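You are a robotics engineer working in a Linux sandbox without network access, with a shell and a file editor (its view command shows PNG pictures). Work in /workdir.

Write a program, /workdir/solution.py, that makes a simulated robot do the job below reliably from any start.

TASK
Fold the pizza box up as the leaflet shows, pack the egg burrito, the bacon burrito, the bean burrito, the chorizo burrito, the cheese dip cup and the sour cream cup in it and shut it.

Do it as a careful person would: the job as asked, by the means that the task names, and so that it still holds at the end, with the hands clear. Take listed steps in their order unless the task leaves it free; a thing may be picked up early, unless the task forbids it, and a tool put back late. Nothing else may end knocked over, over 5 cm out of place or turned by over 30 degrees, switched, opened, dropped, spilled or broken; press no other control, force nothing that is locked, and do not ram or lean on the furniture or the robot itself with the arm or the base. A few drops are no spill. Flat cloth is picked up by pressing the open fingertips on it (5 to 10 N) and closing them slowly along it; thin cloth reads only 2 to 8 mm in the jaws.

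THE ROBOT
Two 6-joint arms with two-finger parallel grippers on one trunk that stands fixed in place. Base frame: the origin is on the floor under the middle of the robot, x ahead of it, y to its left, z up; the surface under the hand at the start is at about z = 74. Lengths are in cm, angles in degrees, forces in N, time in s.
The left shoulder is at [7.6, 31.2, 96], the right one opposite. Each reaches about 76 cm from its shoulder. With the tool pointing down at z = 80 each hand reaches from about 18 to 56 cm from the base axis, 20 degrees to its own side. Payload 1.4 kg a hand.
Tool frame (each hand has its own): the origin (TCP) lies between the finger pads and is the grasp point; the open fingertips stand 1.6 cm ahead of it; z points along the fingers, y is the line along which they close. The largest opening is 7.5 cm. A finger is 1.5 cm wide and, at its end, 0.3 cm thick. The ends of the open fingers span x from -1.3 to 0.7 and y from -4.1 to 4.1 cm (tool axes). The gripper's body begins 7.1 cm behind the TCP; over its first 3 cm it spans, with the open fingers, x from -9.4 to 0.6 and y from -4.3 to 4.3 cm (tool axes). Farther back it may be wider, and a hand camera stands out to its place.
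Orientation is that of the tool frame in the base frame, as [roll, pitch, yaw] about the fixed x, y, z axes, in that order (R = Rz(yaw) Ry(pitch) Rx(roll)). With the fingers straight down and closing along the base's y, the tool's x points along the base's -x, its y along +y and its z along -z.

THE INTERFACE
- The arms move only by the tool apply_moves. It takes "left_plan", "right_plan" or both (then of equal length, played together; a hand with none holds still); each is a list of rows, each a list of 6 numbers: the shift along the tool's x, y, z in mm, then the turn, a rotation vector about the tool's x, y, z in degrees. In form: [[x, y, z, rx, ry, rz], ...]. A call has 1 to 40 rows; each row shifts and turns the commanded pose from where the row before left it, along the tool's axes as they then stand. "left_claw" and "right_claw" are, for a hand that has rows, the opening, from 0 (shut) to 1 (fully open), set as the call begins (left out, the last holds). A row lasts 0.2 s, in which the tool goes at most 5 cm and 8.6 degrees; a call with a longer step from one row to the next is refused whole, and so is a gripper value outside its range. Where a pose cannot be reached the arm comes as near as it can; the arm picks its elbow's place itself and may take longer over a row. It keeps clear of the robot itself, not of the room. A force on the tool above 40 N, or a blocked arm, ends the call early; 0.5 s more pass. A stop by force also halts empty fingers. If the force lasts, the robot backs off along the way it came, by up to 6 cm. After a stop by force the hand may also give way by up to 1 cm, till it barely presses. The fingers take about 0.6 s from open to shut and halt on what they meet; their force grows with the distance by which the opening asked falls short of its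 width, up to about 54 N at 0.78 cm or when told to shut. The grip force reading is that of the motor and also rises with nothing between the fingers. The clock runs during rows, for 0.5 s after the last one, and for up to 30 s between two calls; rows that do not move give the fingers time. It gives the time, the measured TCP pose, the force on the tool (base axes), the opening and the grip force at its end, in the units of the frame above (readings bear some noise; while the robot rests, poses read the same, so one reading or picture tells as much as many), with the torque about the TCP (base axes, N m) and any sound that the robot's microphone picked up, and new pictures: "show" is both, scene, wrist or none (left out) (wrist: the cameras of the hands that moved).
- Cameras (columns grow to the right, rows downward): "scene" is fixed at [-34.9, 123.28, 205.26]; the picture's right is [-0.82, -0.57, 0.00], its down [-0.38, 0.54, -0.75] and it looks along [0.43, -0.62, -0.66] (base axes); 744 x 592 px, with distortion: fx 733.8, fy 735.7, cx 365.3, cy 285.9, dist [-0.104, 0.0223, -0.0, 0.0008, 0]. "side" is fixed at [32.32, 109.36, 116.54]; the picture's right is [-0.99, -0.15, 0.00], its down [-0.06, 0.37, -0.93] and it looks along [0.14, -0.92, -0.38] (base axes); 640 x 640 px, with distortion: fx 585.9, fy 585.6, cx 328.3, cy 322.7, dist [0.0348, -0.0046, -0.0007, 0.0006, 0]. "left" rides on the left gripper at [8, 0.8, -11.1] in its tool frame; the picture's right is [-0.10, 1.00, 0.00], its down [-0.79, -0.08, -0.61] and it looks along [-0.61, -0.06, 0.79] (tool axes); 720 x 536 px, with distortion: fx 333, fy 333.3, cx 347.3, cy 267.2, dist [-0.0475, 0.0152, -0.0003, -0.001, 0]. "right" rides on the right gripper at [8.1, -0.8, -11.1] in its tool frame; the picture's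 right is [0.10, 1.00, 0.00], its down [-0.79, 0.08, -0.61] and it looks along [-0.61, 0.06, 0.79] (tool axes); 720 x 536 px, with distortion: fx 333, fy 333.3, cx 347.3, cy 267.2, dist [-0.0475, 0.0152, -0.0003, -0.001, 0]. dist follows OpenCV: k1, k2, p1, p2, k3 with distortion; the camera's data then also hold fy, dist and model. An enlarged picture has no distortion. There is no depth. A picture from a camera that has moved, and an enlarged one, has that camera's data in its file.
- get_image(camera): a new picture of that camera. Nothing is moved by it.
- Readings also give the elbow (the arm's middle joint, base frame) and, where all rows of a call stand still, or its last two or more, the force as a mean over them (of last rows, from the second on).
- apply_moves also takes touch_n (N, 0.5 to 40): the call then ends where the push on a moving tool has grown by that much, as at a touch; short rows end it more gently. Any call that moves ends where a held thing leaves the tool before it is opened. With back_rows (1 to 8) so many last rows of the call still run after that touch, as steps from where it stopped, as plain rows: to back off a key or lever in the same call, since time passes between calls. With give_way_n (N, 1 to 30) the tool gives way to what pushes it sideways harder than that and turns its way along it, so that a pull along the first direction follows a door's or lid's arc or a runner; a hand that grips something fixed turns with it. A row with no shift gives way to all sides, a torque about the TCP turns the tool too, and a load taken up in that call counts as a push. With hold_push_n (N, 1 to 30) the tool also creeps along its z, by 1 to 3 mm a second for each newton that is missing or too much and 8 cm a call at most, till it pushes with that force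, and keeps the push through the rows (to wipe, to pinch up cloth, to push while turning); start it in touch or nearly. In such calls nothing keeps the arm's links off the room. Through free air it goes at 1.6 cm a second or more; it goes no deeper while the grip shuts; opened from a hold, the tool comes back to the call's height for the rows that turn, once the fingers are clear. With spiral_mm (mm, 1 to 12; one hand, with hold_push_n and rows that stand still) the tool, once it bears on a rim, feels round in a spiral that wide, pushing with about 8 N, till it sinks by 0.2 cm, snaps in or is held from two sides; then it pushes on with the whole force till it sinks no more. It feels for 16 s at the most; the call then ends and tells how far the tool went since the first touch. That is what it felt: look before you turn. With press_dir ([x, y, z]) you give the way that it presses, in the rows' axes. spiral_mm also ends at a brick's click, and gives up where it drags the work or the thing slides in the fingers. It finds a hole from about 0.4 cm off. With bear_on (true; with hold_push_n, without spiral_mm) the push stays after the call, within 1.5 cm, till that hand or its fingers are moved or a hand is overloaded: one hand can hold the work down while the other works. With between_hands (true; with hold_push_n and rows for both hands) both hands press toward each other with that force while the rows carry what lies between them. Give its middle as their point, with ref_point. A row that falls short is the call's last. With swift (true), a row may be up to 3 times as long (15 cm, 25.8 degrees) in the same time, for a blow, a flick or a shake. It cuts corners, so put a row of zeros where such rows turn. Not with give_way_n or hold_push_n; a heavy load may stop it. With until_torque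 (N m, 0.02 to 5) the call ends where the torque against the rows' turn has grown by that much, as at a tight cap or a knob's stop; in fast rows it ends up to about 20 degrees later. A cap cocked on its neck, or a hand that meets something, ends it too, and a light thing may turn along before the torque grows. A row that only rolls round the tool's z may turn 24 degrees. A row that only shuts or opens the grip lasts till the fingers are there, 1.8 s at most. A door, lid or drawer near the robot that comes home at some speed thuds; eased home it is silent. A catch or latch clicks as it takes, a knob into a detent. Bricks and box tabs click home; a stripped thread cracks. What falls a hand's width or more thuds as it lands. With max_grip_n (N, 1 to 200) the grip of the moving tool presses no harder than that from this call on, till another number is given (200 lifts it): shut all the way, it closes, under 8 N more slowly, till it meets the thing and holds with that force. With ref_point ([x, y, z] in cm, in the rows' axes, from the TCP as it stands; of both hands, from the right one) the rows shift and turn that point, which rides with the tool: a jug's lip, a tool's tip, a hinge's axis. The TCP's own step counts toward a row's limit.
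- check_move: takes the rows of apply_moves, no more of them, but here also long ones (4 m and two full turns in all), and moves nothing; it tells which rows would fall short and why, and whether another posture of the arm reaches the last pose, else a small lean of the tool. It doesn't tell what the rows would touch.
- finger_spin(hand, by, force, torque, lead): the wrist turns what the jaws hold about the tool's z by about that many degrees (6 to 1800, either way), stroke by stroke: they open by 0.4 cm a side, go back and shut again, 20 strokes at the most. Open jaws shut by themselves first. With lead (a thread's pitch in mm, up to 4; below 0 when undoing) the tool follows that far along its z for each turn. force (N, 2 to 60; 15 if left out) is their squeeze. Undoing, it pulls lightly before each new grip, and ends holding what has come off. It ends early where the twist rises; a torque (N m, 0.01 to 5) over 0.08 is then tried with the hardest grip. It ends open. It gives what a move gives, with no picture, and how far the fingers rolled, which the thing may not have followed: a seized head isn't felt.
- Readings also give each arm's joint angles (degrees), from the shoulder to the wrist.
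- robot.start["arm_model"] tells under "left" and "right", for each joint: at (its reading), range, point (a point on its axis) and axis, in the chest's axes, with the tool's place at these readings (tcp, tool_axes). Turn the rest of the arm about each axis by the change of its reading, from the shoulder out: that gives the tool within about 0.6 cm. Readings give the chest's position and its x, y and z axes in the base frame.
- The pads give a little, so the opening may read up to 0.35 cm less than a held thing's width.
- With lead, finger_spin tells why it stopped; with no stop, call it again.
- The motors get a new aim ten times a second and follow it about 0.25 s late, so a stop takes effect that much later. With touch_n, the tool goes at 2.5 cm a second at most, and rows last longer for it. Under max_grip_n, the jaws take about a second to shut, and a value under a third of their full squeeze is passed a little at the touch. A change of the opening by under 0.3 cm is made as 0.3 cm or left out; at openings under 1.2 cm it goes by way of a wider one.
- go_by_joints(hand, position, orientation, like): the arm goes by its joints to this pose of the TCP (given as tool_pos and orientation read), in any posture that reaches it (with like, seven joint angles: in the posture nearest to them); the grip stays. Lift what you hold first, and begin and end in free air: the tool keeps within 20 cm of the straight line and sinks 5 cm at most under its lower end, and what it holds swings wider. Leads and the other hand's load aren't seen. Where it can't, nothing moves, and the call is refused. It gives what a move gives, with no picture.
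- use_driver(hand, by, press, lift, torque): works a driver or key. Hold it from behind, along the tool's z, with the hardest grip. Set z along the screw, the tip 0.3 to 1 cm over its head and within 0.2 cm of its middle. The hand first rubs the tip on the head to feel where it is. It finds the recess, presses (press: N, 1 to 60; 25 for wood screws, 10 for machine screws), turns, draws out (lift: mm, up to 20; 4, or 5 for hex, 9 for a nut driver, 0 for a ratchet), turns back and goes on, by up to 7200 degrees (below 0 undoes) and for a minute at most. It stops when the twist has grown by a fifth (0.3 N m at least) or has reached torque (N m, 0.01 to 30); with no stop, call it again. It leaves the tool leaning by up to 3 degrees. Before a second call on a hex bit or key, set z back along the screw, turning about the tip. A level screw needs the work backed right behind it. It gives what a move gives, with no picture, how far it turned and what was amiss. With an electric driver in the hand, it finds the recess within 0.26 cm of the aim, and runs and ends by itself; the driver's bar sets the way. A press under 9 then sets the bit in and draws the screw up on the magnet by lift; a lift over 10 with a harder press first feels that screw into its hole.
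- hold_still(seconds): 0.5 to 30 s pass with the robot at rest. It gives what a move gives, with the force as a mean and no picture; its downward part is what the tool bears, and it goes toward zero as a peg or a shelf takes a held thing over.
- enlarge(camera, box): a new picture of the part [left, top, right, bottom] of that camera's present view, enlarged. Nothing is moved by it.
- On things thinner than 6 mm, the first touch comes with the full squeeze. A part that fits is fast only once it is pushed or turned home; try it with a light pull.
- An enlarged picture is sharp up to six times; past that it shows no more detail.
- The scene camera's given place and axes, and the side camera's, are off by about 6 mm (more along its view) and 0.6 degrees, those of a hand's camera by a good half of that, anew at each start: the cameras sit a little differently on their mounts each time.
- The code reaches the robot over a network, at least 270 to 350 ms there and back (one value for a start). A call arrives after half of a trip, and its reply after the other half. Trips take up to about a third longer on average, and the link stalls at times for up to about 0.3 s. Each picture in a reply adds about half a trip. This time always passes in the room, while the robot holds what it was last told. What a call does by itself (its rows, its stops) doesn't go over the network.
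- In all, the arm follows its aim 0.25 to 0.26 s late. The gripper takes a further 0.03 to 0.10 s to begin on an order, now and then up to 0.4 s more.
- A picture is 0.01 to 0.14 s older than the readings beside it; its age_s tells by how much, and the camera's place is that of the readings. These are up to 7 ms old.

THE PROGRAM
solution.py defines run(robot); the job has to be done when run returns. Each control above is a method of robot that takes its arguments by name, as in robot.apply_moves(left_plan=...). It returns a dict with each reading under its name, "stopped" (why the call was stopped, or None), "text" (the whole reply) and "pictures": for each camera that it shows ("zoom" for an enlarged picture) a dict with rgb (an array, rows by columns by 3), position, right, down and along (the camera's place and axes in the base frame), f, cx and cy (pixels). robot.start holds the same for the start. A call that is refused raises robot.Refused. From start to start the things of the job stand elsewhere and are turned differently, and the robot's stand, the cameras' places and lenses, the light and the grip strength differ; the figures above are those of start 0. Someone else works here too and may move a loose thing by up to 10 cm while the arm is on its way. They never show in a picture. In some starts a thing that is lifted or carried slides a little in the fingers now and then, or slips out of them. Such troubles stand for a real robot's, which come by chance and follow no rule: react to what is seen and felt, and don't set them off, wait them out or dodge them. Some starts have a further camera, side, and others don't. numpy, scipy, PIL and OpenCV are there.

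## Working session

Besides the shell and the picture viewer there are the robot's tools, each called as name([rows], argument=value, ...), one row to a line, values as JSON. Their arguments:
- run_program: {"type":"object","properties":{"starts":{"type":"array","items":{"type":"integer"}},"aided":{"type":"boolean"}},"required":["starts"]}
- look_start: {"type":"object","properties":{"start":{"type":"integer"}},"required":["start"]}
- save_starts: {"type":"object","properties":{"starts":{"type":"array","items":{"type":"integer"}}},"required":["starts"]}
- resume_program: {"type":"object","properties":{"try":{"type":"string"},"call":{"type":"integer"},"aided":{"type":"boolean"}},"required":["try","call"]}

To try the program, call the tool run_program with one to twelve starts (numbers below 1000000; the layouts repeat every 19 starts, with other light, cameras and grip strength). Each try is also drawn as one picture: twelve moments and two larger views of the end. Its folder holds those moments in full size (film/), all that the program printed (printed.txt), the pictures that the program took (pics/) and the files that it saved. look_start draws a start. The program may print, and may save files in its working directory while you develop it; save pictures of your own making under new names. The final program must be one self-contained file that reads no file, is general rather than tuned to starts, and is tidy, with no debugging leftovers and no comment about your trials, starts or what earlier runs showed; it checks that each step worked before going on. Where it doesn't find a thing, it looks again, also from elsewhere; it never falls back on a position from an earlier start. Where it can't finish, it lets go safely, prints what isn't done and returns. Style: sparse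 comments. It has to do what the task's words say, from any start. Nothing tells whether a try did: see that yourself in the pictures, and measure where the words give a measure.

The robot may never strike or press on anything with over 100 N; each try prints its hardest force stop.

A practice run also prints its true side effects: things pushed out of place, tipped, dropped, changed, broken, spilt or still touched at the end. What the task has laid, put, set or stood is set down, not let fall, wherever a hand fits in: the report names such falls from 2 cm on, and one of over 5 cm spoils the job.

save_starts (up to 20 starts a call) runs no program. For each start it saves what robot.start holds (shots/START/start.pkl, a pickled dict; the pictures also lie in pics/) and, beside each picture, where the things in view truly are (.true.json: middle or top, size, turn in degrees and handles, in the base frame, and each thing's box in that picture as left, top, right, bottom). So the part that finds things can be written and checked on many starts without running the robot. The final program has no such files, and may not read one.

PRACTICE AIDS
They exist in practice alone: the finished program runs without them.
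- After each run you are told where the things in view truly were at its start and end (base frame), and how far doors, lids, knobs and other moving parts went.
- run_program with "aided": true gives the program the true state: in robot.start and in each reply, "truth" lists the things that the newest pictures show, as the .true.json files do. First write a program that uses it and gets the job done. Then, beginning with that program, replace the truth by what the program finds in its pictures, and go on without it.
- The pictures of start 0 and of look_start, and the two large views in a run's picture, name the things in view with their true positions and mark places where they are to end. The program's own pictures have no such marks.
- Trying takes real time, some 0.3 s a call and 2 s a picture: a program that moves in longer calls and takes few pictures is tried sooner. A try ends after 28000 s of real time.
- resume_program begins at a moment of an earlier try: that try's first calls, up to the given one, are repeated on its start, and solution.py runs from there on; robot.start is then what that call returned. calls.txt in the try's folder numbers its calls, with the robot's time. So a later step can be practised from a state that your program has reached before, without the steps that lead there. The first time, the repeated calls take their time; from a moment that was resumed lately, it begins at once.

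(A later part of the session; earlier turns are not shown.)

run_program(starts=[1,3,4,5,6,8,10,12,13,15,16,18], aided=true)

```text
start 1: the program ran to its end; ended at 2088 s after 840 calls; force stops 0; side effects: none; picture: runs/080_start1/film.png
truly, at the start (base frame, cm): pizza box middle [33.6, -1.6, 74.1], turned 28.0 degrees; egg burrito middle [42.8, -30.9, 75.8], turned 87.0 degrees; pizza box inside top [33.5, -1.5, 74.3], turned 28.0 degrees; bacon burrito middle [28.0, -33.5, 75.8], turned 49.0 degrees; bean burrito middle [59.2, -33.9, 75.8], turned 77.0 degrees; chorizo burrito middle [57.9, -17.7, 75.8], turned 78.0 degrees; cheese dip cup middle [51.4, 24.7, 75.7], turned -146.0 degrees; sour cream cup middle [50.7, 44.5, 75.7], turned -68.0 degrees; pizza box back wall middle [27.2, 10.2, 74.1], turned to -0.0 degrees (shut 90.0, open 0.0); pizza box right back ear middle [38.6, 16.2, 74.1], turned to 0.0 degrees (shut 90.0, open 0.0); pizza box right side middle [45.0, 4.5, 74.1], turned to 0.0 degrees (shut 90.0, open 0.0); pizza box left back ear middle [15.9, 3.9, 74.1], turned to 0.0 degrees (shut 90.0, open 0.0); pizza box lid middle [21.1, 21.5, 74.1], turned to -0.0 degrees (shut 90.0, open 0.0); pizza box left side middle [22.2, -7.8, 74.1], turned to 0.0 degrees (shut 90.0, open 0.0); pizza box right lid wing middle [31.3, 27.5, 74.1], turned to 0.0 degrees (shut 90.0, open 0.0); pizza box front wall middle [40.0, -13.4, 74.1], turned to -0.0 degrees (shut 90.0, open 0.0)
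truly, at the end (base frame, cm): pizza box middle [38.5, -11.3, 74.1], turned 0.0 degrees; egg burrito middle [35.5, -3.4, 76.1], turned 0.0 degrees; pizza box inside top [38.5, -11.1, 74.3], turned 0.0 degrees; bacon burrito middle [35.3, -7.8, 76.1], turned -1.0 degrees; bean burrito middle [35.5, -12.0, 76.1], turned 178.0 degrees; chorizo burrito middle [35.1, -17.2, 76.1], turned 180.0 degrees; cheese dip cup middle [44.3, -6.7, 76.0], turned -144.0 degrees; sour cream cup middle [45.1, -16.1, 76.0], turned -66.0 degrees; pizza box wall top middle [38.5, -21.6, 79.7], turned to 87.9 degrees (shut 90.0, open 0.0); pizza box left front ear middle [31.2, -21.6, 76.9], turned to 89.6 degrees (shut 90.0, open 0.0); pizza box front wall middle [38.5, -21.9, 76.9], turned to 89.5 degrees (shut 90.0, open 0.0); pizza box inner wall middle [38.5, -21.2, 77.0], turned to 91.3 degrees (shut 90.0, open 0.0); pizza box lid flap middle [38.5, -20.8, 76.7], turned to 85.9 degrees (shut 90.0, open 0.0); pizza box right front ear middle [45.7, -21.6, 76.9], turned to 89.6 degrees (shut 90.0, open 0.0); pizza box lid middle [38.5, -10.5, 79.3], turned to 94.0 degrees (shut 90.0, open 0.0); pizza box left lid wing middle [29.1, -10.8, 77.1], turned to 96.0 degrees (shut 90.0, open 0.0)
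truly, parts that move: pizza box back wall turns from 90 (shut) to 0 (open) degrees: -0 at the start, -0.8 to 90.5 on the way, 87.8 at the end; pizza box right back ear turns from 90 (shut) to 0 (open) degrees: 0 at the start, -11.9 to 168.2 on the way, 89.7 at the end; pizza box right side turns from 90 (shut) to 0 (open) degrees: 0 at the start, -0.1 to 140.4 on the way, 89.6 at the end; pizza box left back ear turns from 90 (shut) to 0 (open) degrees: 0 at the start, -16.2 to 170.3 on the way, 91.3 at the end; pizza box lid turns from 90 (shut) to 0 (open) degrees: -0 at the start, -1.9 to 94 on the way, 94 at the end; pizza box left side turns from 90 (shut) to 0 (open) degrees: 0 at the start, 0 to 142.3 on the way, 89.6 at the end; pizza box right lid wing turns from 90 (shut) to 0 (open) degrees: 0 at the start, 0 to 172 on the way, 91.5 at the end; pizza box front wall turns from 90 (shut) to 0 (open) degrees: -0 at the start, -0 to 96.8 on the way, 89.5 at the end
shutting the box: no free way for the left hand

start 3: the program ran to its end; ended at 1081 s after 415 calls; force stops 2, the hardest at 40 N; side effects: none; picture: runs/080_start3/film.png
truly, at the start (base frame, cm): pizza box middle [37.5, -8.5, 74.1], turned -2.0 degrees; egg burrito middle [23.7, -48.9, 75.8], turned 69.0 degrees; pizza box inside top [37.5, -8.3, 74.3], turned -2.0 degrees; bacon burrito middle [33.8, -44.9, 75.8], turned -94.0 degrees; bean burrito middle [40.6, -39.4, 75.8], turned -94.0 degrees; chorizo burrito middle [55.8, -41.3, 75.8], turned 90.0 degrees; cheese dip cup middle [50.5, 36.0, 75.7], turned -174.0 degrees; sour cream cup middle [40.5, 38.2, 75.7], turned 90.0 degrees; pizza box lid flap middle [38.7, 30.3, 74.1], turned to 0.0 degrees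 (shut 90.0, open 0.0); pizza box left lid wing middle [26.4, 18.6, 74.1], turned to 0.0 degrees (shut 90.0, open 0.0); pizza box lid middle [38.3, 17.9, 74.1], turned to 0.0 degrees (shut 90.0, open 0.0); pizza box right lid wing middle [50.2, 17.9, 74.1], turned to 0.0 degrees (shut 90.0, open 0.0); pizza box inner wall middle [36.9, -28.0, 74.2], turned to -0.0 degrees (shut 90.0, open 0.0); pizza box left front ear middle [24.2, -21.3, 74.1], turned to 0.0 degrees (shut 90.0, open 0.0); pizza box wall top middle [37.0, -25.0, 74.2], turned to -0.0 degrees (shut 90.0, open 0.0); pizza box left back ear middle [25.0, 5.2, 74.1], turned to 0.0 degrees (shut 90.0, open 0.0)
truly, at the end (base frame, cm): pizza box middle [35.4, 2.3, 74.1], turned 0.0 degrees; egg burrito middle [23.7, -48.9, 75.8], turned 69.0 degrees; pizza box inside top [35.4, 2.5, 74.3], turned 0.0 degrees; bacon burrito middle [33.8, -44.9, 75.8], turned -94.0 degrees; bean burrito middle [40.6, -39.4, 75.8], turned -94.0 degrees; chorizo burrito middle [55.8, -41.3, 75.8], turned 90.0 degrees; cheese dip cup middle [43.7, 51.9, 75.7], turned -174.0 degrees; sour cream cup middle [33.6, 51.9, 75.7], turned 91.0 degrees; pizza box lid flap middle [35.7, 41.1, 74.1], turned to 0.0 degrees (shut 90.0, open 0.0); pizza box left lid wing middle [23.7, 29.1, 74.2], turned to 0.1 degrees (shut 90.0, open 0.0); pizza box lid middle [35.6, 28.7, 74.1], turned to -0.0 degrees (shut 90.0, open 0.0); pizza box left side middle [25.2, 2.4, 76.9], turned to 89.2 degrees (shut 90.0, open 0.0); pizza box wall top middle [35.4, -8.0, 79.7], turned to 82.1 degrees (shut 90.0, open 0.0); pizza box inner wall middle [35.4, -7.6, 77.0], turned to 97.0 degrees (shut 90.0, open 0.0); pizza box left back ear middle [28.2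, 13.3, 76.9], turned to 79.1 degrees (shut 90.0, open 0.0); pizza box front wall middle [35.4, -8.3, 76.9], turned to 89.5 degrees (shut 90.0, open 0.0)
truly, parts that move: pizza box lid flap turns from 90 (shut) to 0 (open) degrees: 0 at the start, 0 to 0 on the way, 0 at the end; pizza box left lid wing turns from 90 (shut) to 0 (open) degrees: 0 at the start, 0 to 0.2 on the way, 0.1 at the end; pizza box lid turns from 90 (shut) to 0 (open) degrees: 0 at the start, -0.2 to 0.6 on the way, -0 at the end; pizza box right lid wing turns from 90 (shut) to 0 (open) degrees: 0 at the start, 0 to 0.5 on the way, 0.3 at the end; pizza box inner wall turns from 90 (shut) to 0 (open) degrees: -0 at the start, -0 to 121.1 on the way, 97 at the end; pizza box left front ear turns from 90 (shut) to 0 (open) degrees: 0 at the start, -18 to 147.6 on the way, 89.6 at the end; pizza box wall top turns from 90 (shut) to 0 (open) degrees: -0 at the start, -0 to 89.1 on the way, 82.1 at the end; pizza box left back ear turns from 90 (shut) to 0 (open) degrees: 0 at the start, -18 to 134.8 on the way, 79.1 at the end
folding the back ears: the left hand could not reach its aim
folding the back ears: the fingers missed the near back ear
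folding the back ears: the fingers missed the near back ear
gave up folding the back ears

start 4: the program ran to its end; ended at 2125 s after 845 calls; force stops 0; side effects: none; picture: runs/080_start4/film.png
truly, at the start (base frame, cm): pizza box middle [40.1, 2.4, 74.1], turned -9.0 degrees; egg burrito middle [31.4, -31.3, 75.8], turned 120.0 degrees; pizza box inside top [40.1, 2.5, 74.3], turned -9.0 degrees; bacon burrito middle [35.5, -43.1, 75.8], turned 25.0 degrees; bean burrito middle [54.1, -32.6, 75.8], turned -90.0 degrees; chorizo burrito middle [63.6, -29.2, 75.8], turned 80.0 degrees; cheese dip cup middle [68.0, 34.0, 75.7], turned -85.0 degrees; sour cream cup middle [59.7, 40.8, 75.7], turned -174.0 degrees; pizza box left lid wing middle [32.6, 30.6, 74.1], turned to 0.0 degrees (shut 90.0, open 0.0); pizza box lid flap middle [46.3, 40.7, 74.1], turned to 0.0 degrees (shut 90.0, open 0.0); pizza box lid middle [44.3, 28.4, 74.1], turned to 0.0 degrees (shut 90.0, open 0.0); pizza box left back ear middle [29.5, 17.5, 74.1], turned to 0.0 degrees (shut 90.0, open 0.0); pizza box back wall middle [42.3, 15.6, 74.1], turned to -0.0 degrees (shut 90.0, open 0.0); pizza box right lid wing middle [56.1, 26.8, 74.1], turned to 0.0 degrees (shut 90.0, open 0.0); peg tin middle [38.0, -94.0, 76.2], turned -90.0 degrees; pizza box inner wall middle [37.0, -16.9, 74.1], turned to -0.0 degrees (shut 90.0, open 0.0)
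truly, at the end (base frame, cm): pizza box middle [39.3, -10.3, 74.1], turned 2.0 degrees; egg burrito middle [36.2, -2.4, 76.1], turned -178.0 degrees; pizza box inside top [39.3, -10.1, 74.3], turned 2.0 degrees; bacon burrito middle [36.0, -6.8, 76.1], turned 4.0 degrees; bean burrito middle [36.4, -11.2, 76.1], turned -178.0 degrees; chorizo burrito middle [36.2, -16.0, 76.1], turned 2.0 degrees; cheese dip cup middle [45.3, -6.2, 76.0], turned 4.0 degrees; sour cream cup middle [46.0, -15.1, 76.0], turned -174.0 degrees; pizza box wall top middle [39.6, -20.6, 79.7], turned to 78.7 degrees (shut 90.0, open 0.0); pizza box left front ear middle [32.4, -20.8, 76.9], turned to 89.6 degrees (shut 90.0, open 0.0); pizza box front wall middle [39.6, -20.9, 76.9], turned to 89.6 degrees (shut 90.0, open 0.0); pizza box inner wall middle [39.6, -20.2, 77.1], turned to 100.4 degrees (shut 90.0, open 0.0); pizza box lid flap middle [39.6, -19.8, 76.7], turned to 85.9 degrees (shut 90.0, open 0.0); pizza box right front ear middle [46.8, -20.3, 76.9], turned to 89.6 degrees (shut 90.0, open 0.0); pizza box lid middle [39.2, -9.5, 79.3], turned to 94.0 degrees (shut 90.0, open 0.0); pizza box left lid wing middle [29.8, -10.2, 77.1], turned to 95.8 degrees (shut 90.0, open 0.0)
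truly, parts that move: pizza box left lid wing turns from 90 (shut) to 0 (open) degrees: 0 at the start, 0 to 161.5 on the way, 95.8 at the end; pizza box lid flap turns from 90 (shut) to 0 (open) degrees: 0 at the start, 0 to 116.1 on the way, 85.9 at the end; pizza box lid turns from 90 (shut) to 0 (open) degrees: 0 at the start, -2.4 to 94 on the way, 94 at the end; pizza box left back ear turns from 90 (shut) to 0 (open) degrees: 0 at the start, -13.9 to 170 on the way, 89.8 at the end; pizza box back wall turns from 90 (shut) to 0 (open) degrees: -0 at the start, -0.7 to 90.4 on the way, 87.9 at the end; pizza box right lid wing turns from 90 (shut) to 0 (open) degrees: 0 at the start, 0 to 172 on the way, 89.7 at the end; pizza box inner wall turns from 90 (shut) to 0 (open) degrees: -0 at the start, -0.1 to 121.1 on the way, 100.4 at the end; pizza box left side turns from 90 (shut) to 0 (open) degrees: 0 at the start, 0 to 141.4 on the way, 89.6 at the end
packing the cheese dip cup: the cheese dip cup has moved
packing the cheese dip cup: the cheese dip cup has moved

start 5: the program ran to its end; ended at 1983 s after 814 calls; force stops 1, the hardest at 40 N; side effects: none; picture: runs/080_start5/film.png
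truly, at the start (base frame, cm): pizza box middle [36.9, -4.1, 74.1], turned 5.0 degrees; egg burrito middle [29.9, -45.0, 75.8], turned -155.0 degrees; pizza box inside top [36.9, -4.0, 74.3], turned 5.0 degrees; bacon burrito middle [24.2, -33.4, 75.8], turned 7.0 degrees; bean burrito middle [41.0, -36.3, 75.8], turned -84.0 degrees; chorizo burrito middle [52.3, -29.5, 75.8], turned 122.0 degrees; cheese dip cup middle [56.1, 22.3, 75.7], turned 148.0 degrees; sour cream cup middle [54.5, 46.3, 75.7], turned 77.0 degrees; pizza box lid flap middle [33.5, 34.5, 74.1], turned to 0.0 degrees (shut 90.0, open 0.0); pizza box lid middle [34.6, 22.1, 74.1], turned to 0.0 degrees (shut 90.0, open 0.0); pizza box right lid wing middle [46.4, 23.5, 74.1], turned to 0.0 degrees (shut 90.0, open 0.0); pizza box left lid wing middle [22.7, 21.4, 74.1], turned to 0.0 degrees (shut 90.0, open 0.0); peg tin middle [33.0, -94.0, 76.2], turned -90.0 degrees; pizza box back wall middle [35.7, 9.3, 74.1], turned to -0.0 degrees (shut 90.0, open 0.0); pizza box right back ear middle [48.6, 10.2, 74.1], turned to 0.0 degrees (shut 90.0, open 0.0); pizza box inner wall middle [38.7, -23.6, 74.1], turned to -0.0 degrees (shut 90.0, open 0.0)
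truly, at the end (base frame, cm): pizza box middle [38.0, -13.1, 74.1], turned -3.0 degrees; egg burrito middle [35.4, -5.2, 76.1], turned 178.0 degrees; pizza box inside top [38.0, -13.0, 74.3], turned -3.0 degrees; bacon burrito middle [35.5, -9.6, 76.1], turned -4.0 degrees; bean burrito middle [35.2, -13.9, 76.1], turned -6.0 degrees; chorizo burrito middle [34.6, -19.1, 76.1], turned 177.0 degrees; cheese dip cup middle [44.1, -9.6, 76.0], turned 57.0 degrees; sour cream cup middle [44.3, -18.1, 76.0], turned -12.0 degrees; pizza box wall top middle [37.5, -23.5, 79.7], turned to 81.7 degrees (shut 90.0, open 0.0); pizza box left front ear middle [30.3, -23.1, 76.9], turned to 89.6 degrees (shut 90.0, open 0.0); pizza box front wall middle [37.5, -23.8, 76.9], turned to 89.5 degrees (shut 90.0, open 0.0); pizza box inner wall middle [37.5, -23.1, 77.0], turned to 97.5 degrees (shut 90.0, open 0.0); pizza box lid flap middle [37.5, -22.7, 76.7], turned to 86.1 degrees (shut 90.0, open 0.0); pizza box lid middle [38.0, -12.5, 79.3], turned to 93.8 degrees (shut 90.0, open 0.0); pizza box right front ear middle [44.7, -23.8, 76.9], turned to 89.6 degrees (shut 90.0, open 0.0); pizza box left side middle [27.8, -12.7, 76.9], turned to 89.6 degrees (shut 90.0, open 0.0)
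truly, parts that move: pizza box lid flap turns from 90 (shut) to 0 (open) degrees: 0 at the start, 0 to 116 on the way, 86.1 at the end; pizza box lid turns from 90 (shut) to 0 (open) degrees: 0 at the start, -3.3 to 93.8 on the way, 93.8 at the end; pizza box right lid wing turns from 90 (shut) to 0 (open) degrees: 0 at the start, 0 to 160.6 on the way, 89.7 at the end; pizza box left lid wing turns from 90 (shut) to 0 (open) degrees: 0 at the start, 0 to 169.5 on the way, 93.1 at the end; pizza box back wall turns from 90 (shut) to 0 (open) degrees: -0 at the start, -1.1 to 90.4 on the way, 88.1 at the end; pizza box right back ear turns from 90 (shut) to 0 (open) degrees: 0 at the start, -11.5 to 167.2 on the way, 89.5 at the end; pizza box inner wall turns from 90 (shut) to 0 (open) degrees: -0 at the start, -0 to 121.3 on the way, 97.5 at the end; pizza box left back ear turns from 90 (shut) to 0 (open) degrees: 0 at the start, -21.9 to 168.3 on the way, 89.8 at the end

start 6: the program ran to its end; ended at 1911 s after 751 calls; force stops 1, the hardest at 40 N; side effects: none; picture: runs/080_start6/film.png
truly, at the start (base frame, cm): pizza box middle [29.0, -8.0, 74.1], turned 7.0 degrees; egg burrito middle [17.5, -52.7, 75.8], turned -59.0 degrees; pizza box inside top [29.0, -7.8, 74.3], turned 7.0 degrees; bacon burrito middle [26.5, -43.6, 75.8], turned -90.0 degrees; bean burrito middle [35.0, -46.8, 75.8], turned -120.0 degrees; chorizo burrito middle [50.9, -46.5, 75.8], turned 148.0 degrees; cheese dip cup middle [54.8, 23.5, 75.7], turned 149.0 degrees; sour cream cup middle [50.7, 36.2, 75.7], turned 74.0 degrees; pizza box lid flap middle [24.6, 30.6, 74.1], turned to 0.0 degrees (shut 90.0, open 0.0); pizza box right lid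 wing middle [37.8, 19.9, 74.1], turned to 0.0 degrees (shut 90.0, open 0.0); pizza box lid middle [26.0, 18.2, 74.1], turned to 0.0 degrees (shut 90.0, open 0.0); pizza box left lid wing middle [14.1, 17.2, 74.1], turned to 0.0 degrees (shut 90.0, open 0.0); pizza box right back ear middle [40.3, 6.7, 74.1], turned to 0.0 degrees (shut 90.0, open 0.0); pizza box back wall middle [27.5, 5.4, 74.1], turned to -0.0 degrees (shut 90.0, open 0.0); pizza box inner wall middle [31.2, -27.4, 74.1], turned to -0.0 degrees (shut 90.0, open 0.0); pizza box left back ear middle [14.7, 3.8, 74.1], turned to 0.0 degrees (shut 90.0, open 0.0)
truly, at the end (base frame, cm): pizza box middle [35.4, -7.9, 74.1], turned -6.0 degrees; egg burrito middle [33.1, 0.2, 76.1], turned -6.0 degrees; pizza box inside top [35.4, -7.8, 74.3], turned -6.0 degrees; bacon burrito middle [32.4, -4.2, 76.1], turned -6.0 degrees; bean burrito middle [32.6, -8.7, 76.1], turned 171.0 degrees; chorizo burrito middle [31.9, -13.8, 76.1], turned 174.0 degrees; cheese dip cup middle [41.5, -4.7, 76.0], turned -129.0 degrees; sour cream cup middle [41.9, -13.3, 76.0], turned 68.0 degrees; pizza box wall top middle [34.3, -18.2, 79.7], turned to 80.9 degrees (shut 90.0, open 0.0); pizza box lid middle [35.4, -7.3, 79.3], turned to 93.7 degrees (shut 90.0, open 0.0); pizza box left front ear middle [27.1, -17.5, 76.9], turned to 89.6 degrees (shut 90.0, open 0.0); pizza box left lid wing middle [26.0, -6.6, 77.1], turned to 95.6 degrees (shut 90.0, open 0.0); pizza box left side middle [25.2, -6.9, 76.9], turned to 89.5 degrees (shut 90.0, open 0.0); pizza box inner wall middle [34.4, -17.9, 77.1], turned to 98.3 degrees (shut 90.0, open 0.0); pizza box front wall middle [34.3, -18.6, 76.9], turned to 89.6 degrees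 (shut 90.0, open 0.0); pizza box lid flap middle [34.4, -17.4, 76.7], turned to 86.2 degrees (shut 90.0, open 0.0)
truly, parts that move: pizza box lid flap turns from 90 (shut) to 0 (open) degrees: 0 at the start, 0 to 115.5 on the way, 86.2 at the end; pizza box right lid wing turns from 90 (shut) to 0 (open) degrees: 0 at the start, 0 to 172 on the way, 89.5 at the end; pizza box lid turns from 90 (shut) to 0 (open) degrees: 0 at the start, -2.4 to 93.7 on the way, 93.7 at the end; pizza box left lid wing turns from 90 (shut) to 0 (open) degrees: 0 at the start, 0 to 167.6 on the way, 95.6 at the end; pizza box right back ear turns from 90 (shut) to 0 (open) degrees: 0 at the start, -9.6 to 167.4 on the way, 89.5 at the end; pizza box back wall turns from 90 (shut) to 0 (open) degrees: -0 at the start, -1.1 to 90.5 on the way, 88.2 at the end; pizza box inner wall turns from 90 (shut) to 0 (open) degrees: -0 at the start, -0.1 to 121.1 on the way, 98.3 at the end; pizza box left back ear turns from 90 (shut) to 0 (open) degrees: 0 at the start, -14.2 to 168.4 on the way, 90.7 at the end
raising the side walls: the left hand could not reach its aim

start 8: the program ran to its end; ended at 1892 s after 755 calls; force stops 0; side effects: none; picture: runs/080_start8/film.png
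truly, at the start (base frame, cm): pizza box middle [33.4, -0.5, 74.1], turned 31.0 degrees; egg burrito middle [24.9, -37.3, 75.8], turned 64.0 degrees; pizza box inside top [33.3, -0.4, 74.3], turned 31.0 degrees; bacon burrito middle [61.9, -31.1, 75.8], turned 136.0 degrees; bean burrito middle [45.4, -37.3, 75.8], turned -152.0 degrees; chorizo burrito middle [57.9, 6.9, 75.8], turned 78.0 degrees; cheese dip cup middle [35.0, 50.5, 75.7], turned -53.0 degrees; sour cream cup middle [37.3, 38.8, 75.7], turned 139.0 degrees; pizza box left front ear middle [29.2, -18.5, 74.1], turned to -0.0 degrees (shut 90.0, open 0.0); pizza box back wall middle [26.5, 11.0, 74.1], turned to -0.0 degrees (shut 90.0, open 0.0); pizza box front wall middle [40.3, -12.0, 74.1], turned to -0.0 degrees (shut 90.0, open 0.0); pizza box left side middle [22.3, -7.1, 74.1], turned to 0.0 degrees (shut 90.0, open 0.0); pizza box wall top middle [41.9, -14.7, 74.1], turned to -0.0 degrees (shut 90.0, open 0.0); pizza box right back ear middle [37.7, 17.5, 74.1], turned to 0.0 degrees (shut 90.0, open 0.0); pizza box inner wall middle [43.5, -17.3, 74.1], turned to -0.0 degrees (shut 90.0, open 0.0); pizza box right side middle [44.5, 6.1, 74.1], turned to 0.0 degrees (shut 90.0, open 0.0)
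truly, at the end (base frame, cm): pizza box middle [39.4, -10.5, 74.1], turned 1.0 degrees; egg burrito middle [36.2, -2.5, 76.1], turned 2.0 degrees; pizza box inside top [39.4, -10.3, 74.3], turned 1.0 degrees; bacon burrito middle [36.5, -6.9, 76.1], turned -180.0 degrees; bean burrito middle [36.4, -11.2, 76.1], turned 180.0 degrees; chorizo burrito middle [36.4, -16.6, 76.3], turned 1.0 degrees; cheese dip cup middle [45.3, -6.4, 76.0], turned 37.0 degrees; sour cream cup middle [46.6, -15.1, 76.0], turned 141.0 degrees; pizza box wall top middle [39.6, -20.8, 79.7], turned to 81.1 degrees (shut 90.0, open 0.0); pizza box left front ear middle [32.3, -20.9, 76.9], turned to 89.6 degrees (shut 90.0, open 0.0); pizza box front wall middle [39.6, -21.1, 76.9], turned to 89.6 degrees (shut 90.0, open 0.0); pizza box inner wall middle [39.6, -20.4, 77.0], turned to 98.1 degrees (shut 90.0, open 0.0); pizza box lid flap middle [39.6, -20.0, 76.7], turned to 86.1 degrees (shut 90.0, open 0.0); pizza box right front ear middle [46.8, -20.7, 76.9], turned to 89.6 degrees (shut 90.0, open 0.0); pizza box left side middle [29.3, -10.6, 76.9], turned to 89.6 degrees (shut 90.0, open 0.0); pizza box left lid wing middle [29.9, -10.2, 77.1], turned to 94.4 degrees (shut 90.0, open 0.0)
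truly, parts that move: pizza box left front ear turns from 90 (shut) to 0 (open) degrees: -0 at the start, -16.9 to 148.4 on the way, 89.6 at the end; pizza box back wall turns from 90 (shut) to 0 (open) degrees: -0 at the start, -1.2 to 90.4 on the way, 90.3 at the end; pizza box front wall turns from 90 (shut) to 0 (open) degrees: -0 at the start, -0 to 96.4 on the way, 89.6 at the end; pizza box left side turns from 90 (shut) to 0 (open) degrees: 0 at the start, 0 to 142.5 on the way, 89.6 at the end; pizza box wall top turns from 90 (shut) to 0 (open) degrees: -0 at the start, -0.1 to 86.6 on the way, 81.1 at the end; pizza box right back ear turns from 90 (shut) to 0 (open) degrees: 0 at the start, -10.1 to 167.3 on the way, 89.8 at the end; pizza box inner wall turns from 90 (shut) to 0 (open) degrees: -0 at the start, -0.1 to 121.5 on the way, 98.1 at the end; pizza box right side turns from 90 (shut) to 0 (open) degrees: 0 at the start, 0 to 139.6 on the way, 89.6 at the end
packing the bacon burrito: the bacon burrito did not get to its place

start 10: the program ran to its end; ended at 1600 s after 654 calls; force stops 0; side effects: none; picture: runs/080_start10/film.png
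truly, at the start (base frame, cm): pizza box middle [39.1, -0.7, 74.1], turned 25.0 degrees; egg burrito middle [30.6, -44.4, 75.8], turned -110.0 degrees; pizza box inside top [39.0, -0.6, 74.3], turned 25.0 degrees; bacon burrito middle [26.3, -29.7, 75.8], turned 110.0 degrees; bean burrito middle [58.6, -35.5, 75.8], turned 59.0 degrees; chorizo burrito middle [43.3, -40.5, 75.8], turned 118.0 degrees; cheese dip cup middle [61.8, 28.2, 75.7], turned -179.0 degrees; sour cream cup middle [72.3, 32.2, 75.7], turned -144.0 degrees; pizza box right lid wing middle [38.5, 28.5, 74.1], turned to 0.0 degrees (shut 90.0, open 0.0); pizza box lid flap middle [22.6, 34.4, 74.1], turned to 0.0 degrees (shut 90.0, open 0.0); pizza box lid middle [27.9, 23.1, 74.1], turned to 0.0 degrees (shut 90.0, open 0.0); pizza box right back ear middle [45.2, 16.7, 74.1], turned to 0.0 degrees (shut 90.0, open 0.0); pizza box left lid wing middle [17.0, 18.4, 74.1], turned to 0.0 degrees (shut 90.0, open 0.0); pizza box back wall middle [33.4, 11.4, 74.1], turned to -0.0 degrees (shut 90.0, open 0.0); peg tin middle [38.0, -94.0, 76.2], turned -90.0 degrees; pizza box left front ear middle [33.1, -18.2, 74.1], turned to -0.0 degrees (shut 90.0, open 0.0)
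truly, at the end (base frame, cm): pizza box middle [38.5, -10.3, 74.1], turned 2.0 degrees; egg burrito middle [34.8, -2.7, 76.1], turned -178.0 degrees; pizza box inside top [38.5, -10.2, 74.3], turned 2.0 degrees; bacon burrito middle [35.4, -6.9, 76.1], turned 2.0 degrees; bean burrito middle [35.4, -11.2, 76.1], turned -178.0 degrees; chorizo burrito middle [35.5, -16.7, 76.1], turned -178.0 degrees; cheese dip cup middle [44.2, -5.7, 76.0], turned -177.0 degrees; sour cream cup middle [45.2, -14.8, 76.0], turned -141.0 degrees; pizza box wall top middle [38.8, -20.7, 79.7], turned to 74.3 degrees (shut 90.0, open 0.0); pizza box left front ear middle [31.6, -20.9, 76.9], turned to 89.6 degrees (shut 90.0, open 0.0); pizza box inner wall middle [38.8, -20.3, 77.1], turned to 104.7 degrees (shut 90.0, open 0.0); pizza box front wall middle [38.8, -21.0, 76.9], turned to 89.7 degrees (shut 90.0, open 0.0); pizza box lid flap middle [38.8, -19.9, 76.7], turned to 85.9 degrees (shut 90.0, open 0.0); pizza box right front ear middle [46.1, -20.5, 76.9], turned to 89.6 degrees (shut 90.0, open 0.0); pizza box lid middle [38.5, -9.6, 79.3], turned to 93.9 degrees (shut 90.0, open 0.0); pizza box left lid wing middle [28.9, -10.2, 77.1], turned to 93.4 degrees (shut 90.0, open 0.0)
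truly, parts that move: pizza box right lid wing turns from 90 (shut) to 0 (open) degrees: 0 at the start, 0 to 164.7 on the way, 88.1 at the end; pizza box lid flap turns from 90 (shut) to 0 (open) degrees: 0 at the start, 0 to 115.6 on the way, 85.9 at the end; pizza box lid turns from 90 (shut) to 0 (open) degrees: 0 at the start, -4.1 to 93.9 on the way, 93.9 at the end; pizza box right back ear turns from 90 (shut) to 0 (open) degrees: 0 at the start, -10.8 to 167 on the way, 90.7 at the end; pizza box left lid wing turns from 90 (shut) to 0 (open) degrees: 0 at the start, 0 to 157.4 on the way, 93.4 at the end; pizza box back wall turns from 90 (shut) to 0 (open) degrees: -0 at the start, -0.4 to 90.5 on the way, 87.9 at the end; pizza box left front ear turns from 90 (shut) to 0 (open) degrees: -0 at the start, -16.6 to 147.9 on the way, 89.6 at the end; pizza box left back ear turns from 90 (shut) to 0 (open) degrees: 0 at the start, -16.6 to 170.4 on the way, 91 at the end

start 12: the program ran to its end; ended at 2029 s after 836 calls; force stops 0; side effects: none; picture: runs/080_start12/film.png
truly, at the start (base frame, cm): pizza box middle [42.4, 4.9, 74.1], turned 25.0 degrees; egg burrito middle [23.3, -27.3, 75.8], turned 67.0 degrees; pizza box inside top [42.3, 5.0, 74.3], turned 25.0 degrees; bacon burrito middle [33.0, -33.0, 75.8], turned -87.0 degrees; bean burrito middle [45.8, -33.4, 75.8], turned -81.0 degrees; chorizo burrito middle [54.0, -26.2, 75.8], turned 93.0 degrees; cheese dip cup middle [59.8, 47.0, 75.7], turned -111.0 degrees; sour cream cup middle [42.2, 47.1, 75.7], turned 170.0 degrees; pizza box left front ear middle [36.3, -12.6, 74.1], turned to -0.0 degrees (shut 90.0, open 0.0); pizza box wall top middle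 [49.4, -10.1, 74.1], turned to -0.0 degrees (shut 90.0, open 0.0); pizza box inner wall middle [50.7, -12.8, 74.1], turned to -0.0 degrees (shut 90.0, open 0.0); pizza box front wall middle [48.1, -7.3, 74.1], turned to -0.0 degrees (shut 90.0, open 0.0); pizza box lid flap middle [25.8, 39.9, 74.1], turned to 0.0 degrees (shut 90.0, open 0.0); pizza box left side middle [30.7, -0.6, 74.1], turned to 0.0 degrees (shut 90.0, open 0.0); pizza box lid middle [31.1, 28.7, 74.1], turned to 0.0 degrees (shut 90.0, open 0.0); pizza box right lid wing middle [41.7, 34.1, 74.1], turned to 0.0 degrees (shut 90.0, open 0.0)
truly, at the end (base frame, cm): pizza box middle [33.7, -21.6, 74.1], turned -24.0 degrees; egg burrito middle [34.5, -13.2, 76.1], turned -21.0 degrees; pizza box inside top [33.7, -21.5, 74.3], turned -24.0 degrees; bacon burrito middle [32.2, -16.9, 76.1], turned 159.0 degrees; bean burrito middle [31.1, -21.0, 76.1], turned -22.0 degrees; chorizo burrito middle [28.6, -25.7, 76.1], turned -22.0 degrees; cheese dip cup middle [40.5, -20.0, 76.0], turned -44.0 degrees; sour cream cup middle [38.4, -28.4, 76.0], turned 148.0 degrees; pizza box lid flap middle [39.5, -8.3, 98.3], turned to 73.2 degrees (shut 90.0, open 0.0); pizza box lid middle [40.0, -7.0, 87.4], turned to 51.2 degrees (shut 90.0, open 0.0); pizza box left lid wing middle [30.6, -5.2, 87.9], turned to 97.8 degrees (shut 90.0, open 0.0); pizza box right lid wing middle [48.0, -12.8, 87.9], turned to 92.3 degrees (shut 90.0, open 0.0); pizza box left back ear middle [31.1, -9.2, 76.9], turned to 89.5 degrees (shut 90.0, open 0.0); pizza box right back ear middle [44.4, -15.2, 76.9], turned to 91.9 degrees (shut 90.0, open 0.0); pizza box back wall middle [38.8, -9.8, 75.7], turned to 34.5 degrees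 (shut 90.0, open 0.0); pizza box left side middle [24.3, -17.6, 76.9], turned to 89.1 degrees (shut 90.0, open 0.0)
truly, parts that move: pizza box left front ear turns from 90 (shut) to 0 (open) degrees: -0 at the start, -12.1 to 147.3 on the way, 89.6 at the end; pizza box wall top turns from 90 (shut) to 0 (open) degrees: -0 at the start, -0.1 to 87.8 on the way, 82 at the end; pizza box inner wall turns from 90 (shut) to 0 (open) degrees: -0 at the start, -0.1 to 121.1 on the way, 97.2 at the end; pizza box front wall turns from 90 (shut) to 0 (open) degrees: -0 at the start, -0 to 98.9 on the way, 89.5 at the end; pizza box lid flap turns from 90 (shut) to 0 (open) degrees: 0 at the start, 0 to 131.4 on the way, 73.2 at the end; pizza box left side turns from 90 (shut) to 0 (open) degrees: 0 at the start, 0 to 140.5 on the way, 89.1 at the end; pizza box lid turns from 90 (shut) to 0 (open) degrees: 0 at the start, -1.9 to 88.3 on the way, 51.2 at the end; pizza box right lid wing turns from 90 (shut) to 0 (open) degrees: 0 at the start, 0 to 171.8 on the way, 92.3 at the end
packing the bacon burrito: the bacon burrito did not get to its place
gave up shutting the box

start 13: the program ran to its end; ended at 1179 s after 481 calls; force stops 0; side effects: none; picture: runs/080_start13/film.png
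truly, at the start (base frame, cm): pizza box middle [35.6, -9.3, 74.1], turned 5.0 degrees; egg burrito middle [24.1, -35.9, 75.8], turned -180.0 degrees; pizza box inside top [35.6, -9.1, 74.3], turned 5.0 degrees; bacon burrito middle [35.0, -39.6, 75.8], turned -86.0 degrees; bean burrito middle [43.6, -43.4, 75.8], turned -90.0 degrees; chorizo burrito middle [61.9, -25.5, 75.8], turned 152.0 degrees; cheese dip cup middle [42.3, 43.4, 75.7], turned -52.0 degrees; sour cream cup middle [57.7, 44.1, 75.7], turned -145.0 degrees; pizza box front wall middle [36.8, -22.6, 74.1], turned to -0.0 degrees (shut 90.0, open 0.0); pizza box left back ear middle [21.5, 2.8, 74.1], turned to 0.0 degrees (shut 90.0, open 0.0); pizza box wall top middle [37.1, -25.7, 74.1], turned to -0.0 degrees (shut 90.0, open 0.0); pizza box back wall middle [34.3, 4.1, 74.1], turned to -0.0 degrees (shut 90.0, open 0.0); pizza box inner wall middle [37.4, -28.7, 74.1], turned to -0.0 degrees (shut 90.0, open 0.0); pizza box left front ear middle [24.0, -23.6, 74.1], turned to -0.0 degrees (shut 90.0, open 0.0); pizza box left lid wing middle [21.3, 16.2, 74.1], turned to 0.0 degrees (shut 90.0, open 0.0); pizza box lid middle [33.1, 17.0, 74.1], turned to 0.0 degrees (shut 90.0, open 0.0)
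truly, at the end (base frame, cm): pizza box middle [34.0, 2.0, 74.1], turned 10.0 degrees; egg burrito middle [31.2, -53.7, 75.8], turned 29.0 degrees; pizza box inside top [34.0, 2.2, 74.3], turned 10.0 degrees; bacon burrito middle [35.0, -39.6, 75.8], turned -86.0 degrees; bean burrito middle [43.6, -43.4, 75.8], turned -90.0 degrees; chorizo burrito middle [53.4, -39.5, 75.8], turned 89.0 degrees; cheese dip cup middle [42.1, 51.2, 75.7], turned -52.0 degrees; sour cream cup middle [33.2, 53.0, 75.7], turned -151.0 degrees; pizza box inner wall middle [36.8, -14.1, 78.5], turned to 48.9 degrees (shut 90.0, open 0.0); pizza box lid flap middle [27.3, 40.2, 74.2], turned to 0.0 degrees (shut 90.0, open 0.0); pizza box wall top middle [36.8, -14.0, 75.6], turned to 30.2 degrees (shut 90.0, open 0.0); pizza box left front ear middle [27.8, -10.9, 77.5], turned to 63.1 degrees (shut 90.0, open 0.0); pizza box front wall middle [36.3, -11.1, 74.8], turned to 12.7 degrees (shut 90.0, open 0.0); pizza box lid middle [29.5, 28.0, 74.1], turned to -0.0 degrees (shut 90.0, open 0.0); pizza box right front ear middle [43.6, -7.4, 77.4], turned to 77.8 degrees (shut 90.0, open 0.0); pizza box right lid wing middle [41.1, 30.4, 74.2], turned to 0.2 degrees (shut 90.0, open 0.0)
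truly, parts that move: pizza box front wall turns from 90 (shut) to 0 (open) degrees: -0 at the start, -0.3 to 96.4 on the way, 12.7 at the end; pizza box left back ear turns from 90 (shut) to 0 (open) degrees: 0 at the start, -11.2 to 0.4 on the way, -0.4 at the end; pizza box wall top turns from 90 (shut) to 0 (open) degrees: -0 at the start, -0 to 55 on the way, 30.2 at the end; pizza box back wall turns from 90 (shut) to 0 (open) degrees: -0 at the start, -2.4 to 0.6 on the way, 0 at the end; pizza box inner wall turns from 90 (shut) to 0 (open) degrees: -0 at the start, -0 to 91.1 on the way, 48.9 at the end; pizza box left front ear turns from 90 (shut) to 0 (open) degrees: -0 at the start, -11.2 to 147.9 on the way, 63.1 at the end; pizza box left lid wing turns from 90 (shut) to 0 (open) degrees: 0 at the start, 0 to 0.3 on the way, 0.3 at the end; pizza box lid turns from 90 (shut) to 0 (open) degrees: 0 at the start, -0.2 to 0.3 on the way, -0 at the end
locking the front wall: a stop made both hands give way
locking the front wall: a stop made both hands give way
gave up locking the front wall

start 15: the program ran to its end; ended at 1126 s after 453 calls; force stops 0; side effects: none; picture: runs/080_start15/film.png
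truly, at the start (base frame, cm): pizza box middle [40.7, -10.2, 74.1], turned 32.0 degrees; egg burrito middle [63.3, -36.0, 75.8], turned 109.0 degrees; pizza box inside top [40.6, -10.1, 74.3], turned 32.0 degrees; bacon burrito middle [37.7, -46.9, 75.8], turned 18.0 degrees; bean burrito middle [34.7, -36.6, 75.8], turned 15.0 degrees; chorizo burrito middle [54.7, -33.1, 75.8], turned -93.0 degrees; cheese dip cup middle [68.3, 30.1, 75.7], turned -131.0 degrees; sour cream cup middle [54.9, 25.0, 75.7], turned 20.0 degrees; pizza box back wall middle [33.7, 1.2, 74.1], turned to -0.0 degrees (shut 90.0, open 0.0); pizza box left back ear middle [22.8, -5.7, 74.1], turned to 0.0 degrees (shut 90.0, open 0.0); pizza box lid middle [26.9, 12.2, 74.1], turned to 0.0 degrees (shut 90.0, open 0.0); pizza box left lid wing middle [16.6, 6.3, 74.1], turned to 0.0 degrees (shut 90.0, open 0.0); pizza box left front ear middle [36.7, -28.3, 74.1], turned to -0.0 degrees (shut 90.0, open 0.0); pizza box right back ear middle [44.8, 7.8, 74.1], turned to 0.0 degrees (shut 90.0, open 0.0); pizza box right lid wing middle [36.9, 18.7, 74.1], turned to 0.0 degrees (shut 90.0, open 0.0); pizza box left side middle [29.7, -17.0, 74.1], turned to 0.0 degrees (shut 90.0, open 0.0)
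truly, at the end (base frame, cm): pizza box middle [37.8, -0.8, 74.1], turned 0.0 degrees; egg burrito middle [63.3, -36.0, 75.8], turned 109.0 degrees; pizza box inside top [37.8, -0.6, 74.3], turned 0.0 degrees; bacon burrito middle [37.7, -46.9, 75.8], turned 18.0 degrees; bean burrito middle [41.5, -55.9, 75.8], turned -1.0 degrees; chorizo burrito middle [49.5, -40.3, 75.8], turned -91.0 degrees; cheese dip cup middle [68.3, 30.1, 75.7], turned -131.0 degrees; sour cream cup middle [45.7, 50.9, 75.7], turned 20.0 degrees; pizza box inner wall middle [37.7, -17.2, 77.2], turned to 64.7 degrees (shut 90.0, open 0.0); pizza box left front ear middle [29.9, -11.9, 77.3], turned to 73.2 degrees (shut 90.0, open 0.0); pizza box wall top middle [37.7, -17.2, 74.4], turned to 31.5 degrees (shut 90.0, open 0.0); pizza box front wall middle [37.7, -14.2, 74.2], turned to 0.2 degrees (shut 90.0, open 0.0); pizza box right front ear middle [45.6, -11.8, 77.4], turned to 76.3 degrees (shut 90.0, open 0.0); pizza box left side middle [27.2, -0.7, 76.9], turned to 80.2 degrees (shut 90.0, open 0.0); pizza box lid flap middle [38.2, 38.0, 74.2], turned to 0.0 degrees (shut 90.0, open 0.0); pizza box right side middle [48.5, -0.9, 76.9], turned to 79.5 degrees (shut 90.0, open 0.0)
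truly, parts that move: pizza box back wall turns from 90 (shut) to 0 (open) degrees: -0 at the start, -0.8 to 5.6 on the way, 0 at the end; pizza box left back ear turns from 90 (shut) to 0 (open) degrees: 0 at the start, -22.8 to 0.2 on the way, -7.6 at the end; pizza box lid turns from 90 (shut) to 0 (open) degrees: 0 at the start, -0.2 to 0.4 on the way, -0 at the end; pizza box left lid wing turns from 90 (shut) to 0 (open) degrees: 0 at the start, 0 to 0.1 on the way, 0.1 at the end; pizza box left front ear turns from 90 (shut) to 0 (open) degrees: -0 at the start, -22.9 to 148.4 on the way, 73.2 at the end; pizza box right back ear turns from 90 (shut) to 0 (open) degrees: 0 at the start, -8.2 to 0.2 on the way, -1.3 at the end; pizza box right lid wing turns from 90 (shut) to 0 (open) degrees: 0 at the start, 0 to 0.3 on the way, 0.2 at the end; pizza box left side turns from 90 (shut) to 0 (open) degrees: 0 at the start, 0 to 144.7 on the way, 80.2 at the end
locking the front wall: the right hand could not reach its aim
locking the front wall: a stop made both hands give way
locking the front wall: a stop made both hands give way
gave up locking the front wall

start 16: the program ran to its end; ended at 941 s after 367 calls; force stops 0; side effects: none; picture: runs/080_start16/film.png
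truly, at the start (base frame, cm): pizza box middle [43.3, -14.0, 74.1], turned 2.0 degrees; egg burrito middle [39.1, -42.8, 75.8], turned 165.0 degrees; pizza box inside top [43.3, -13.8, 74.3], turned 2.0 degrees; bacon burrito middle [49.7, -47.9, 75.8], turned -85.0 degrees; bean burrito middle [60.5, -43.1, 75.8], turned -81.0 degrees; chorizo burrito middle [69.9, -31.1, 75.8], turned 82.0 degrees; cheese dip cup middle [47.0, 40.8, 75.7], turned 103.0 degrees; sour cream cup middle [66.8, 33.4, 75.7], turned 175.0 degrees; pizza box left back ear middle [29.9, -1.3, 74.1], turned to 0.0 degrees (shut 90.0, open 0.0); pizza box left lid wing middle [30.3, 12.2, 74.1], turned to 0.0 degrees (shut 90.0, open 0.0); pizza box back wall middle [42.7, -0.6, 74.1], turned to -0.0 degrees (shut 90.0, open 0.0); pizza box left side middle [30.4, -14.5, 74.1], turned to -0.0 degrees (shut 90.0, open 0.0); pizza box lid middle [42.2, 12.3, 74.1], turned to 0.0 degrees (shut 90.0, open 0.0); pizza box lid flap middle [41.7, 24.7, 74.1], turned to 0.0 degrees (shut 90.0, open 0.0); pizza box right back ear middle [55.6, -0.2, 74.1], turned to 0.0 degrees (shut 90.0, open 0.0); pizza box right lid wing middle [54.1, 13.1, 74.1], turned to 0.0 degrees (shut 90.0, open 0.0)
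truly, at the end (base frame, cm): pizza box middle [47.4, -5.5, 74.1], turned -7.0 degrees; egg burrito middle [39.1, -42.8, 75.8], turned 165.0 degrees; pizza box inside top [47.4, -5.3, 74.3], turned -7.0 degrees; bacon burrito middle [49.7, -47.9, 75.8], turned -85.0 degrees; bean burrito middle [60.5, -43.1, 75.8], turned -81.0 degrees; chorizo burrito middle [69.9, -31.1, 75.8], turned 82.0 degrees; cheese dip cup middle [42.9, 51.4, 75.7], turned 99.0 degrees; sour cream cup middle [66.8, 33.4, 75.7], turned 175.0 degrees; pizza box left front ear middle [33.1, -17.1, 74.2], turned to 0.3 degrees (shut 90.0, open 0.0); pizza box front wall middle [45.9, -18.8, 74.2], turned to 0.0 degrees (shut 90.0, open 0.0); pizza box left side middle [34.6, -4.0, 74.2], turned to 0.0 degrees (shut 90.0, open 0.0); pizza box wall top middle [45.5, -21.9, 74.2], turned to 0.0 degrees (shut 90.0, open 0.0); pizza box inner wall middle [45.2, -24.9, 74.2], turned to -0.0 degrees (shut 90.0, open 0.0); pizza box right front ear middle [56.8, -19.9, 76.8], turned to -1.0 degrees (shut 90.0, open 0.0); pizza box right side middle [58.2, -6.7, 76.8], turned to 74.4 degrees (shut 90.0, open 0.0); pizza box left lid wing middle [38.7, 22.4, 74.2], turned to 0.1 degrees (shut 90.0, open 0.0)
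truly, parts that move: pizza box left back ear turns from 90 (shut) to 0 (open) degrees: 0 at the start, 0 to 1.1 on the way, 1.1 at the end; pizza box left lid wing turns from 90 (shut) to 0 (open) degrees: 0 at the start, 0 to 0.1 on the way, 0.1 at the end; pizza box back wall turns from 90 (shut) to 0 (open) degrees: -0 at the start, -0.6 to 0.1 on the way, 0 at the end; pizza box left side turns from 90 (shut) to 0 (open) degrees: -0 at the start, -0.2 to 0.5 on the way, 0 at the end; pizza box lid turns from 90 (shut) to 0 (open) degrees: 0 at the start, 0 to 0 on the way, -0 at the end; pizza box lid flap turns from 90 (shut) to 0 (open) degrees: 0 at the start, 0 to 0 on the way, 0 at the end; pizza box right back ear turns from 90 (shut) to 0 (open) degrees: 0 at the start, -0.8 to 0.1 on the way, -0.6 at the end; pizza box right lid wing turns from 90 (shut) to 0 (open) degrees: 0 at the start, 0 to 0 on the way, 0 at the end
clearing the table: the cheese dip cup did not get to its place
gave up raising the side walls

start 18: the program ran to its end; ended at 1645 s after 648 calls; force stops 0; side effects: none; picture: runs/080_start18/film.png
truly, at the start (base frame, cm): pizza box middle [31.9, -7.8, 74.1], turned 10.0 degrees; egg burrito middle [22.6, -50.2, 75.8], turned 55.0 degrees; pizza box inside top [31.9, -7.6, 74.3], turned 10.0 degrees; bacon burrito middle [32.7, -41.4, 75.8], turned -103.0 degrees; bean burrito middle [62.7, -42.7, 75.8], turned 34.0 degrees; chorizo burrito middle [44.4, -44.8, 75.8], turned -100.0 degrees; cheese dip cup middle [47.6, 42.2, 75.7], turned -168.0 degrees; sour cream cup middle [46.8, 23.6, 75.7], turned -122.0 degrees; pizza box lid flap middle [25.4, 30.4, 74.1], turned to 0.0 degrees (shut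 90.0, open 0.0); pizza box right lid wing middle [39.2, 20.5, 74.1], turned to 0.0 degrees (shut 90.0, open 0.0); pizza box inner wall middle [35.2, -27.1, 74.1], turned to -0.0 degrees (shut 90.0, open 0.0); pizza box lid middle [27.5, 18.2, 74.1], turned to 0.0 degrees (shut 90.0, open 0.0); pizza box left front ear middle [21.4, -23.0, 74.1], turned to -0.0 degrees (shut 90.0, open 0.0); pizza box wall top middle [34.7, -24.1, 74.1], turned to -0.0 degrees (shut 90.0, open 0.0); pizza box front wall middle [34.2, -21.0, 74.1], turned to -0.0 degrees (shut 90.0, open 0.0); pizza box left lid wing middle [15.7, 16.5, 74.1], turned to 0.0 degrees (shut 90.0, open 0.0)
truly, at the end (base frame, cm): pizza box middle [40.0, -8.9, 74.1], turned -2.0 degrees; egg burrito middle [36.9, -1.9, 76.1], turned 179.0 degrees; pizza box inside top [40.0, -8.8, 74.3], turned -2.0 degrees; bacon burrito middle [37.2, -6.1, 76.1], turned 179.0 degrees; bean burrito middle [37.0, -10.3, 76.1], turned -1.0 degrees; chorizo burrito middle [36.8, -15.2, 76.1], turned 177.0 degrees; cheese dip cup middle [45.8, -4.7, 76.0], turned 52.0 degrees; sour cream cup middle [46.1, -13.6, 76.0], turned -126.0 degrees; pizza box lid flap middle [40.0, -8.5, 96.8], turned to -6.1 degrees (shut 90.0, open 0.0); pizza box lid middle [40.3, -1.2, 86.7], turned to 72.5 degrees (shut 90.0, open 0.0); pizza box left lid wing middle [28.4, -0.9, 87.1], turned to -4.7 degrees (shut 90.0, open 0.0); pizza box right lid wing middle [52.1, -1.7, 87.1], turned to -4.7 degrees (shut 90.0, open 0.0); pizza box wall top middle [39.7, -19.3, 79.7], turned to 77.1 degrees (shut 90.0, open 0.0); pizza box inner wall middle [39.7, -18.9, 77.1], turned to 101.9 degrees (shut 90.0, open 0.0); pizza box left front ear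 middle [32.4, -19.0, 77.0], turned to 89.7 degrees (shut 90.0, open 0.0); pizza box left side middle [29.8, -8.6, 76.9], turned to 88.5 degrees (shut 90.0, open 0.0)
truly, parts that move: pizza box lid flap turns from 90 (shut) to 0 (open) degrees: 0 at the start, -48.7 to 115.1 on the way, -6.1 at the end; pizza box right lid wing turns from 90 (shut) to 0 (open) degrees: 0 at the start, -20.9 to 101.6 on the way, -4.7 at the end; pizza box inner wall turns from 90 (shut) to 0 (open) degrees: -0 at the start, -0 to 120 on the way, 101.9 at the end; pizza box lid turns from 90 (shut) to 0 (open) degrees: 0 at the start, -4.2 to 107.8 on the way, 72.5 at the end; pizza box left front ear turns from 90 (shut) to 0 (open) degrees: -0 at the start, -14.3 to 148.1 on the way, 89.7 at the end; pizza box wall top turns from 90 (shut) to 0 (open) degrees: -0 at the start, -0.1 to 81.8 on the way, 77.1 at the end; pizza box front wall turns from 90 (shut) to 0 (open) degrees: -0 at the start, -0 to 93.8 on the way, 89.6 at the end; pizza box left lid wing turns from 90 (shut) to 0 (open) degrees: 0 at the start, -4.7 to 112 on the way, -4.7 at the end
squaring the wings: the right hand has no room
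squaring the wings: the right hand has no room
squaring the wings: the right hand has no room
gave up shutting the box
```

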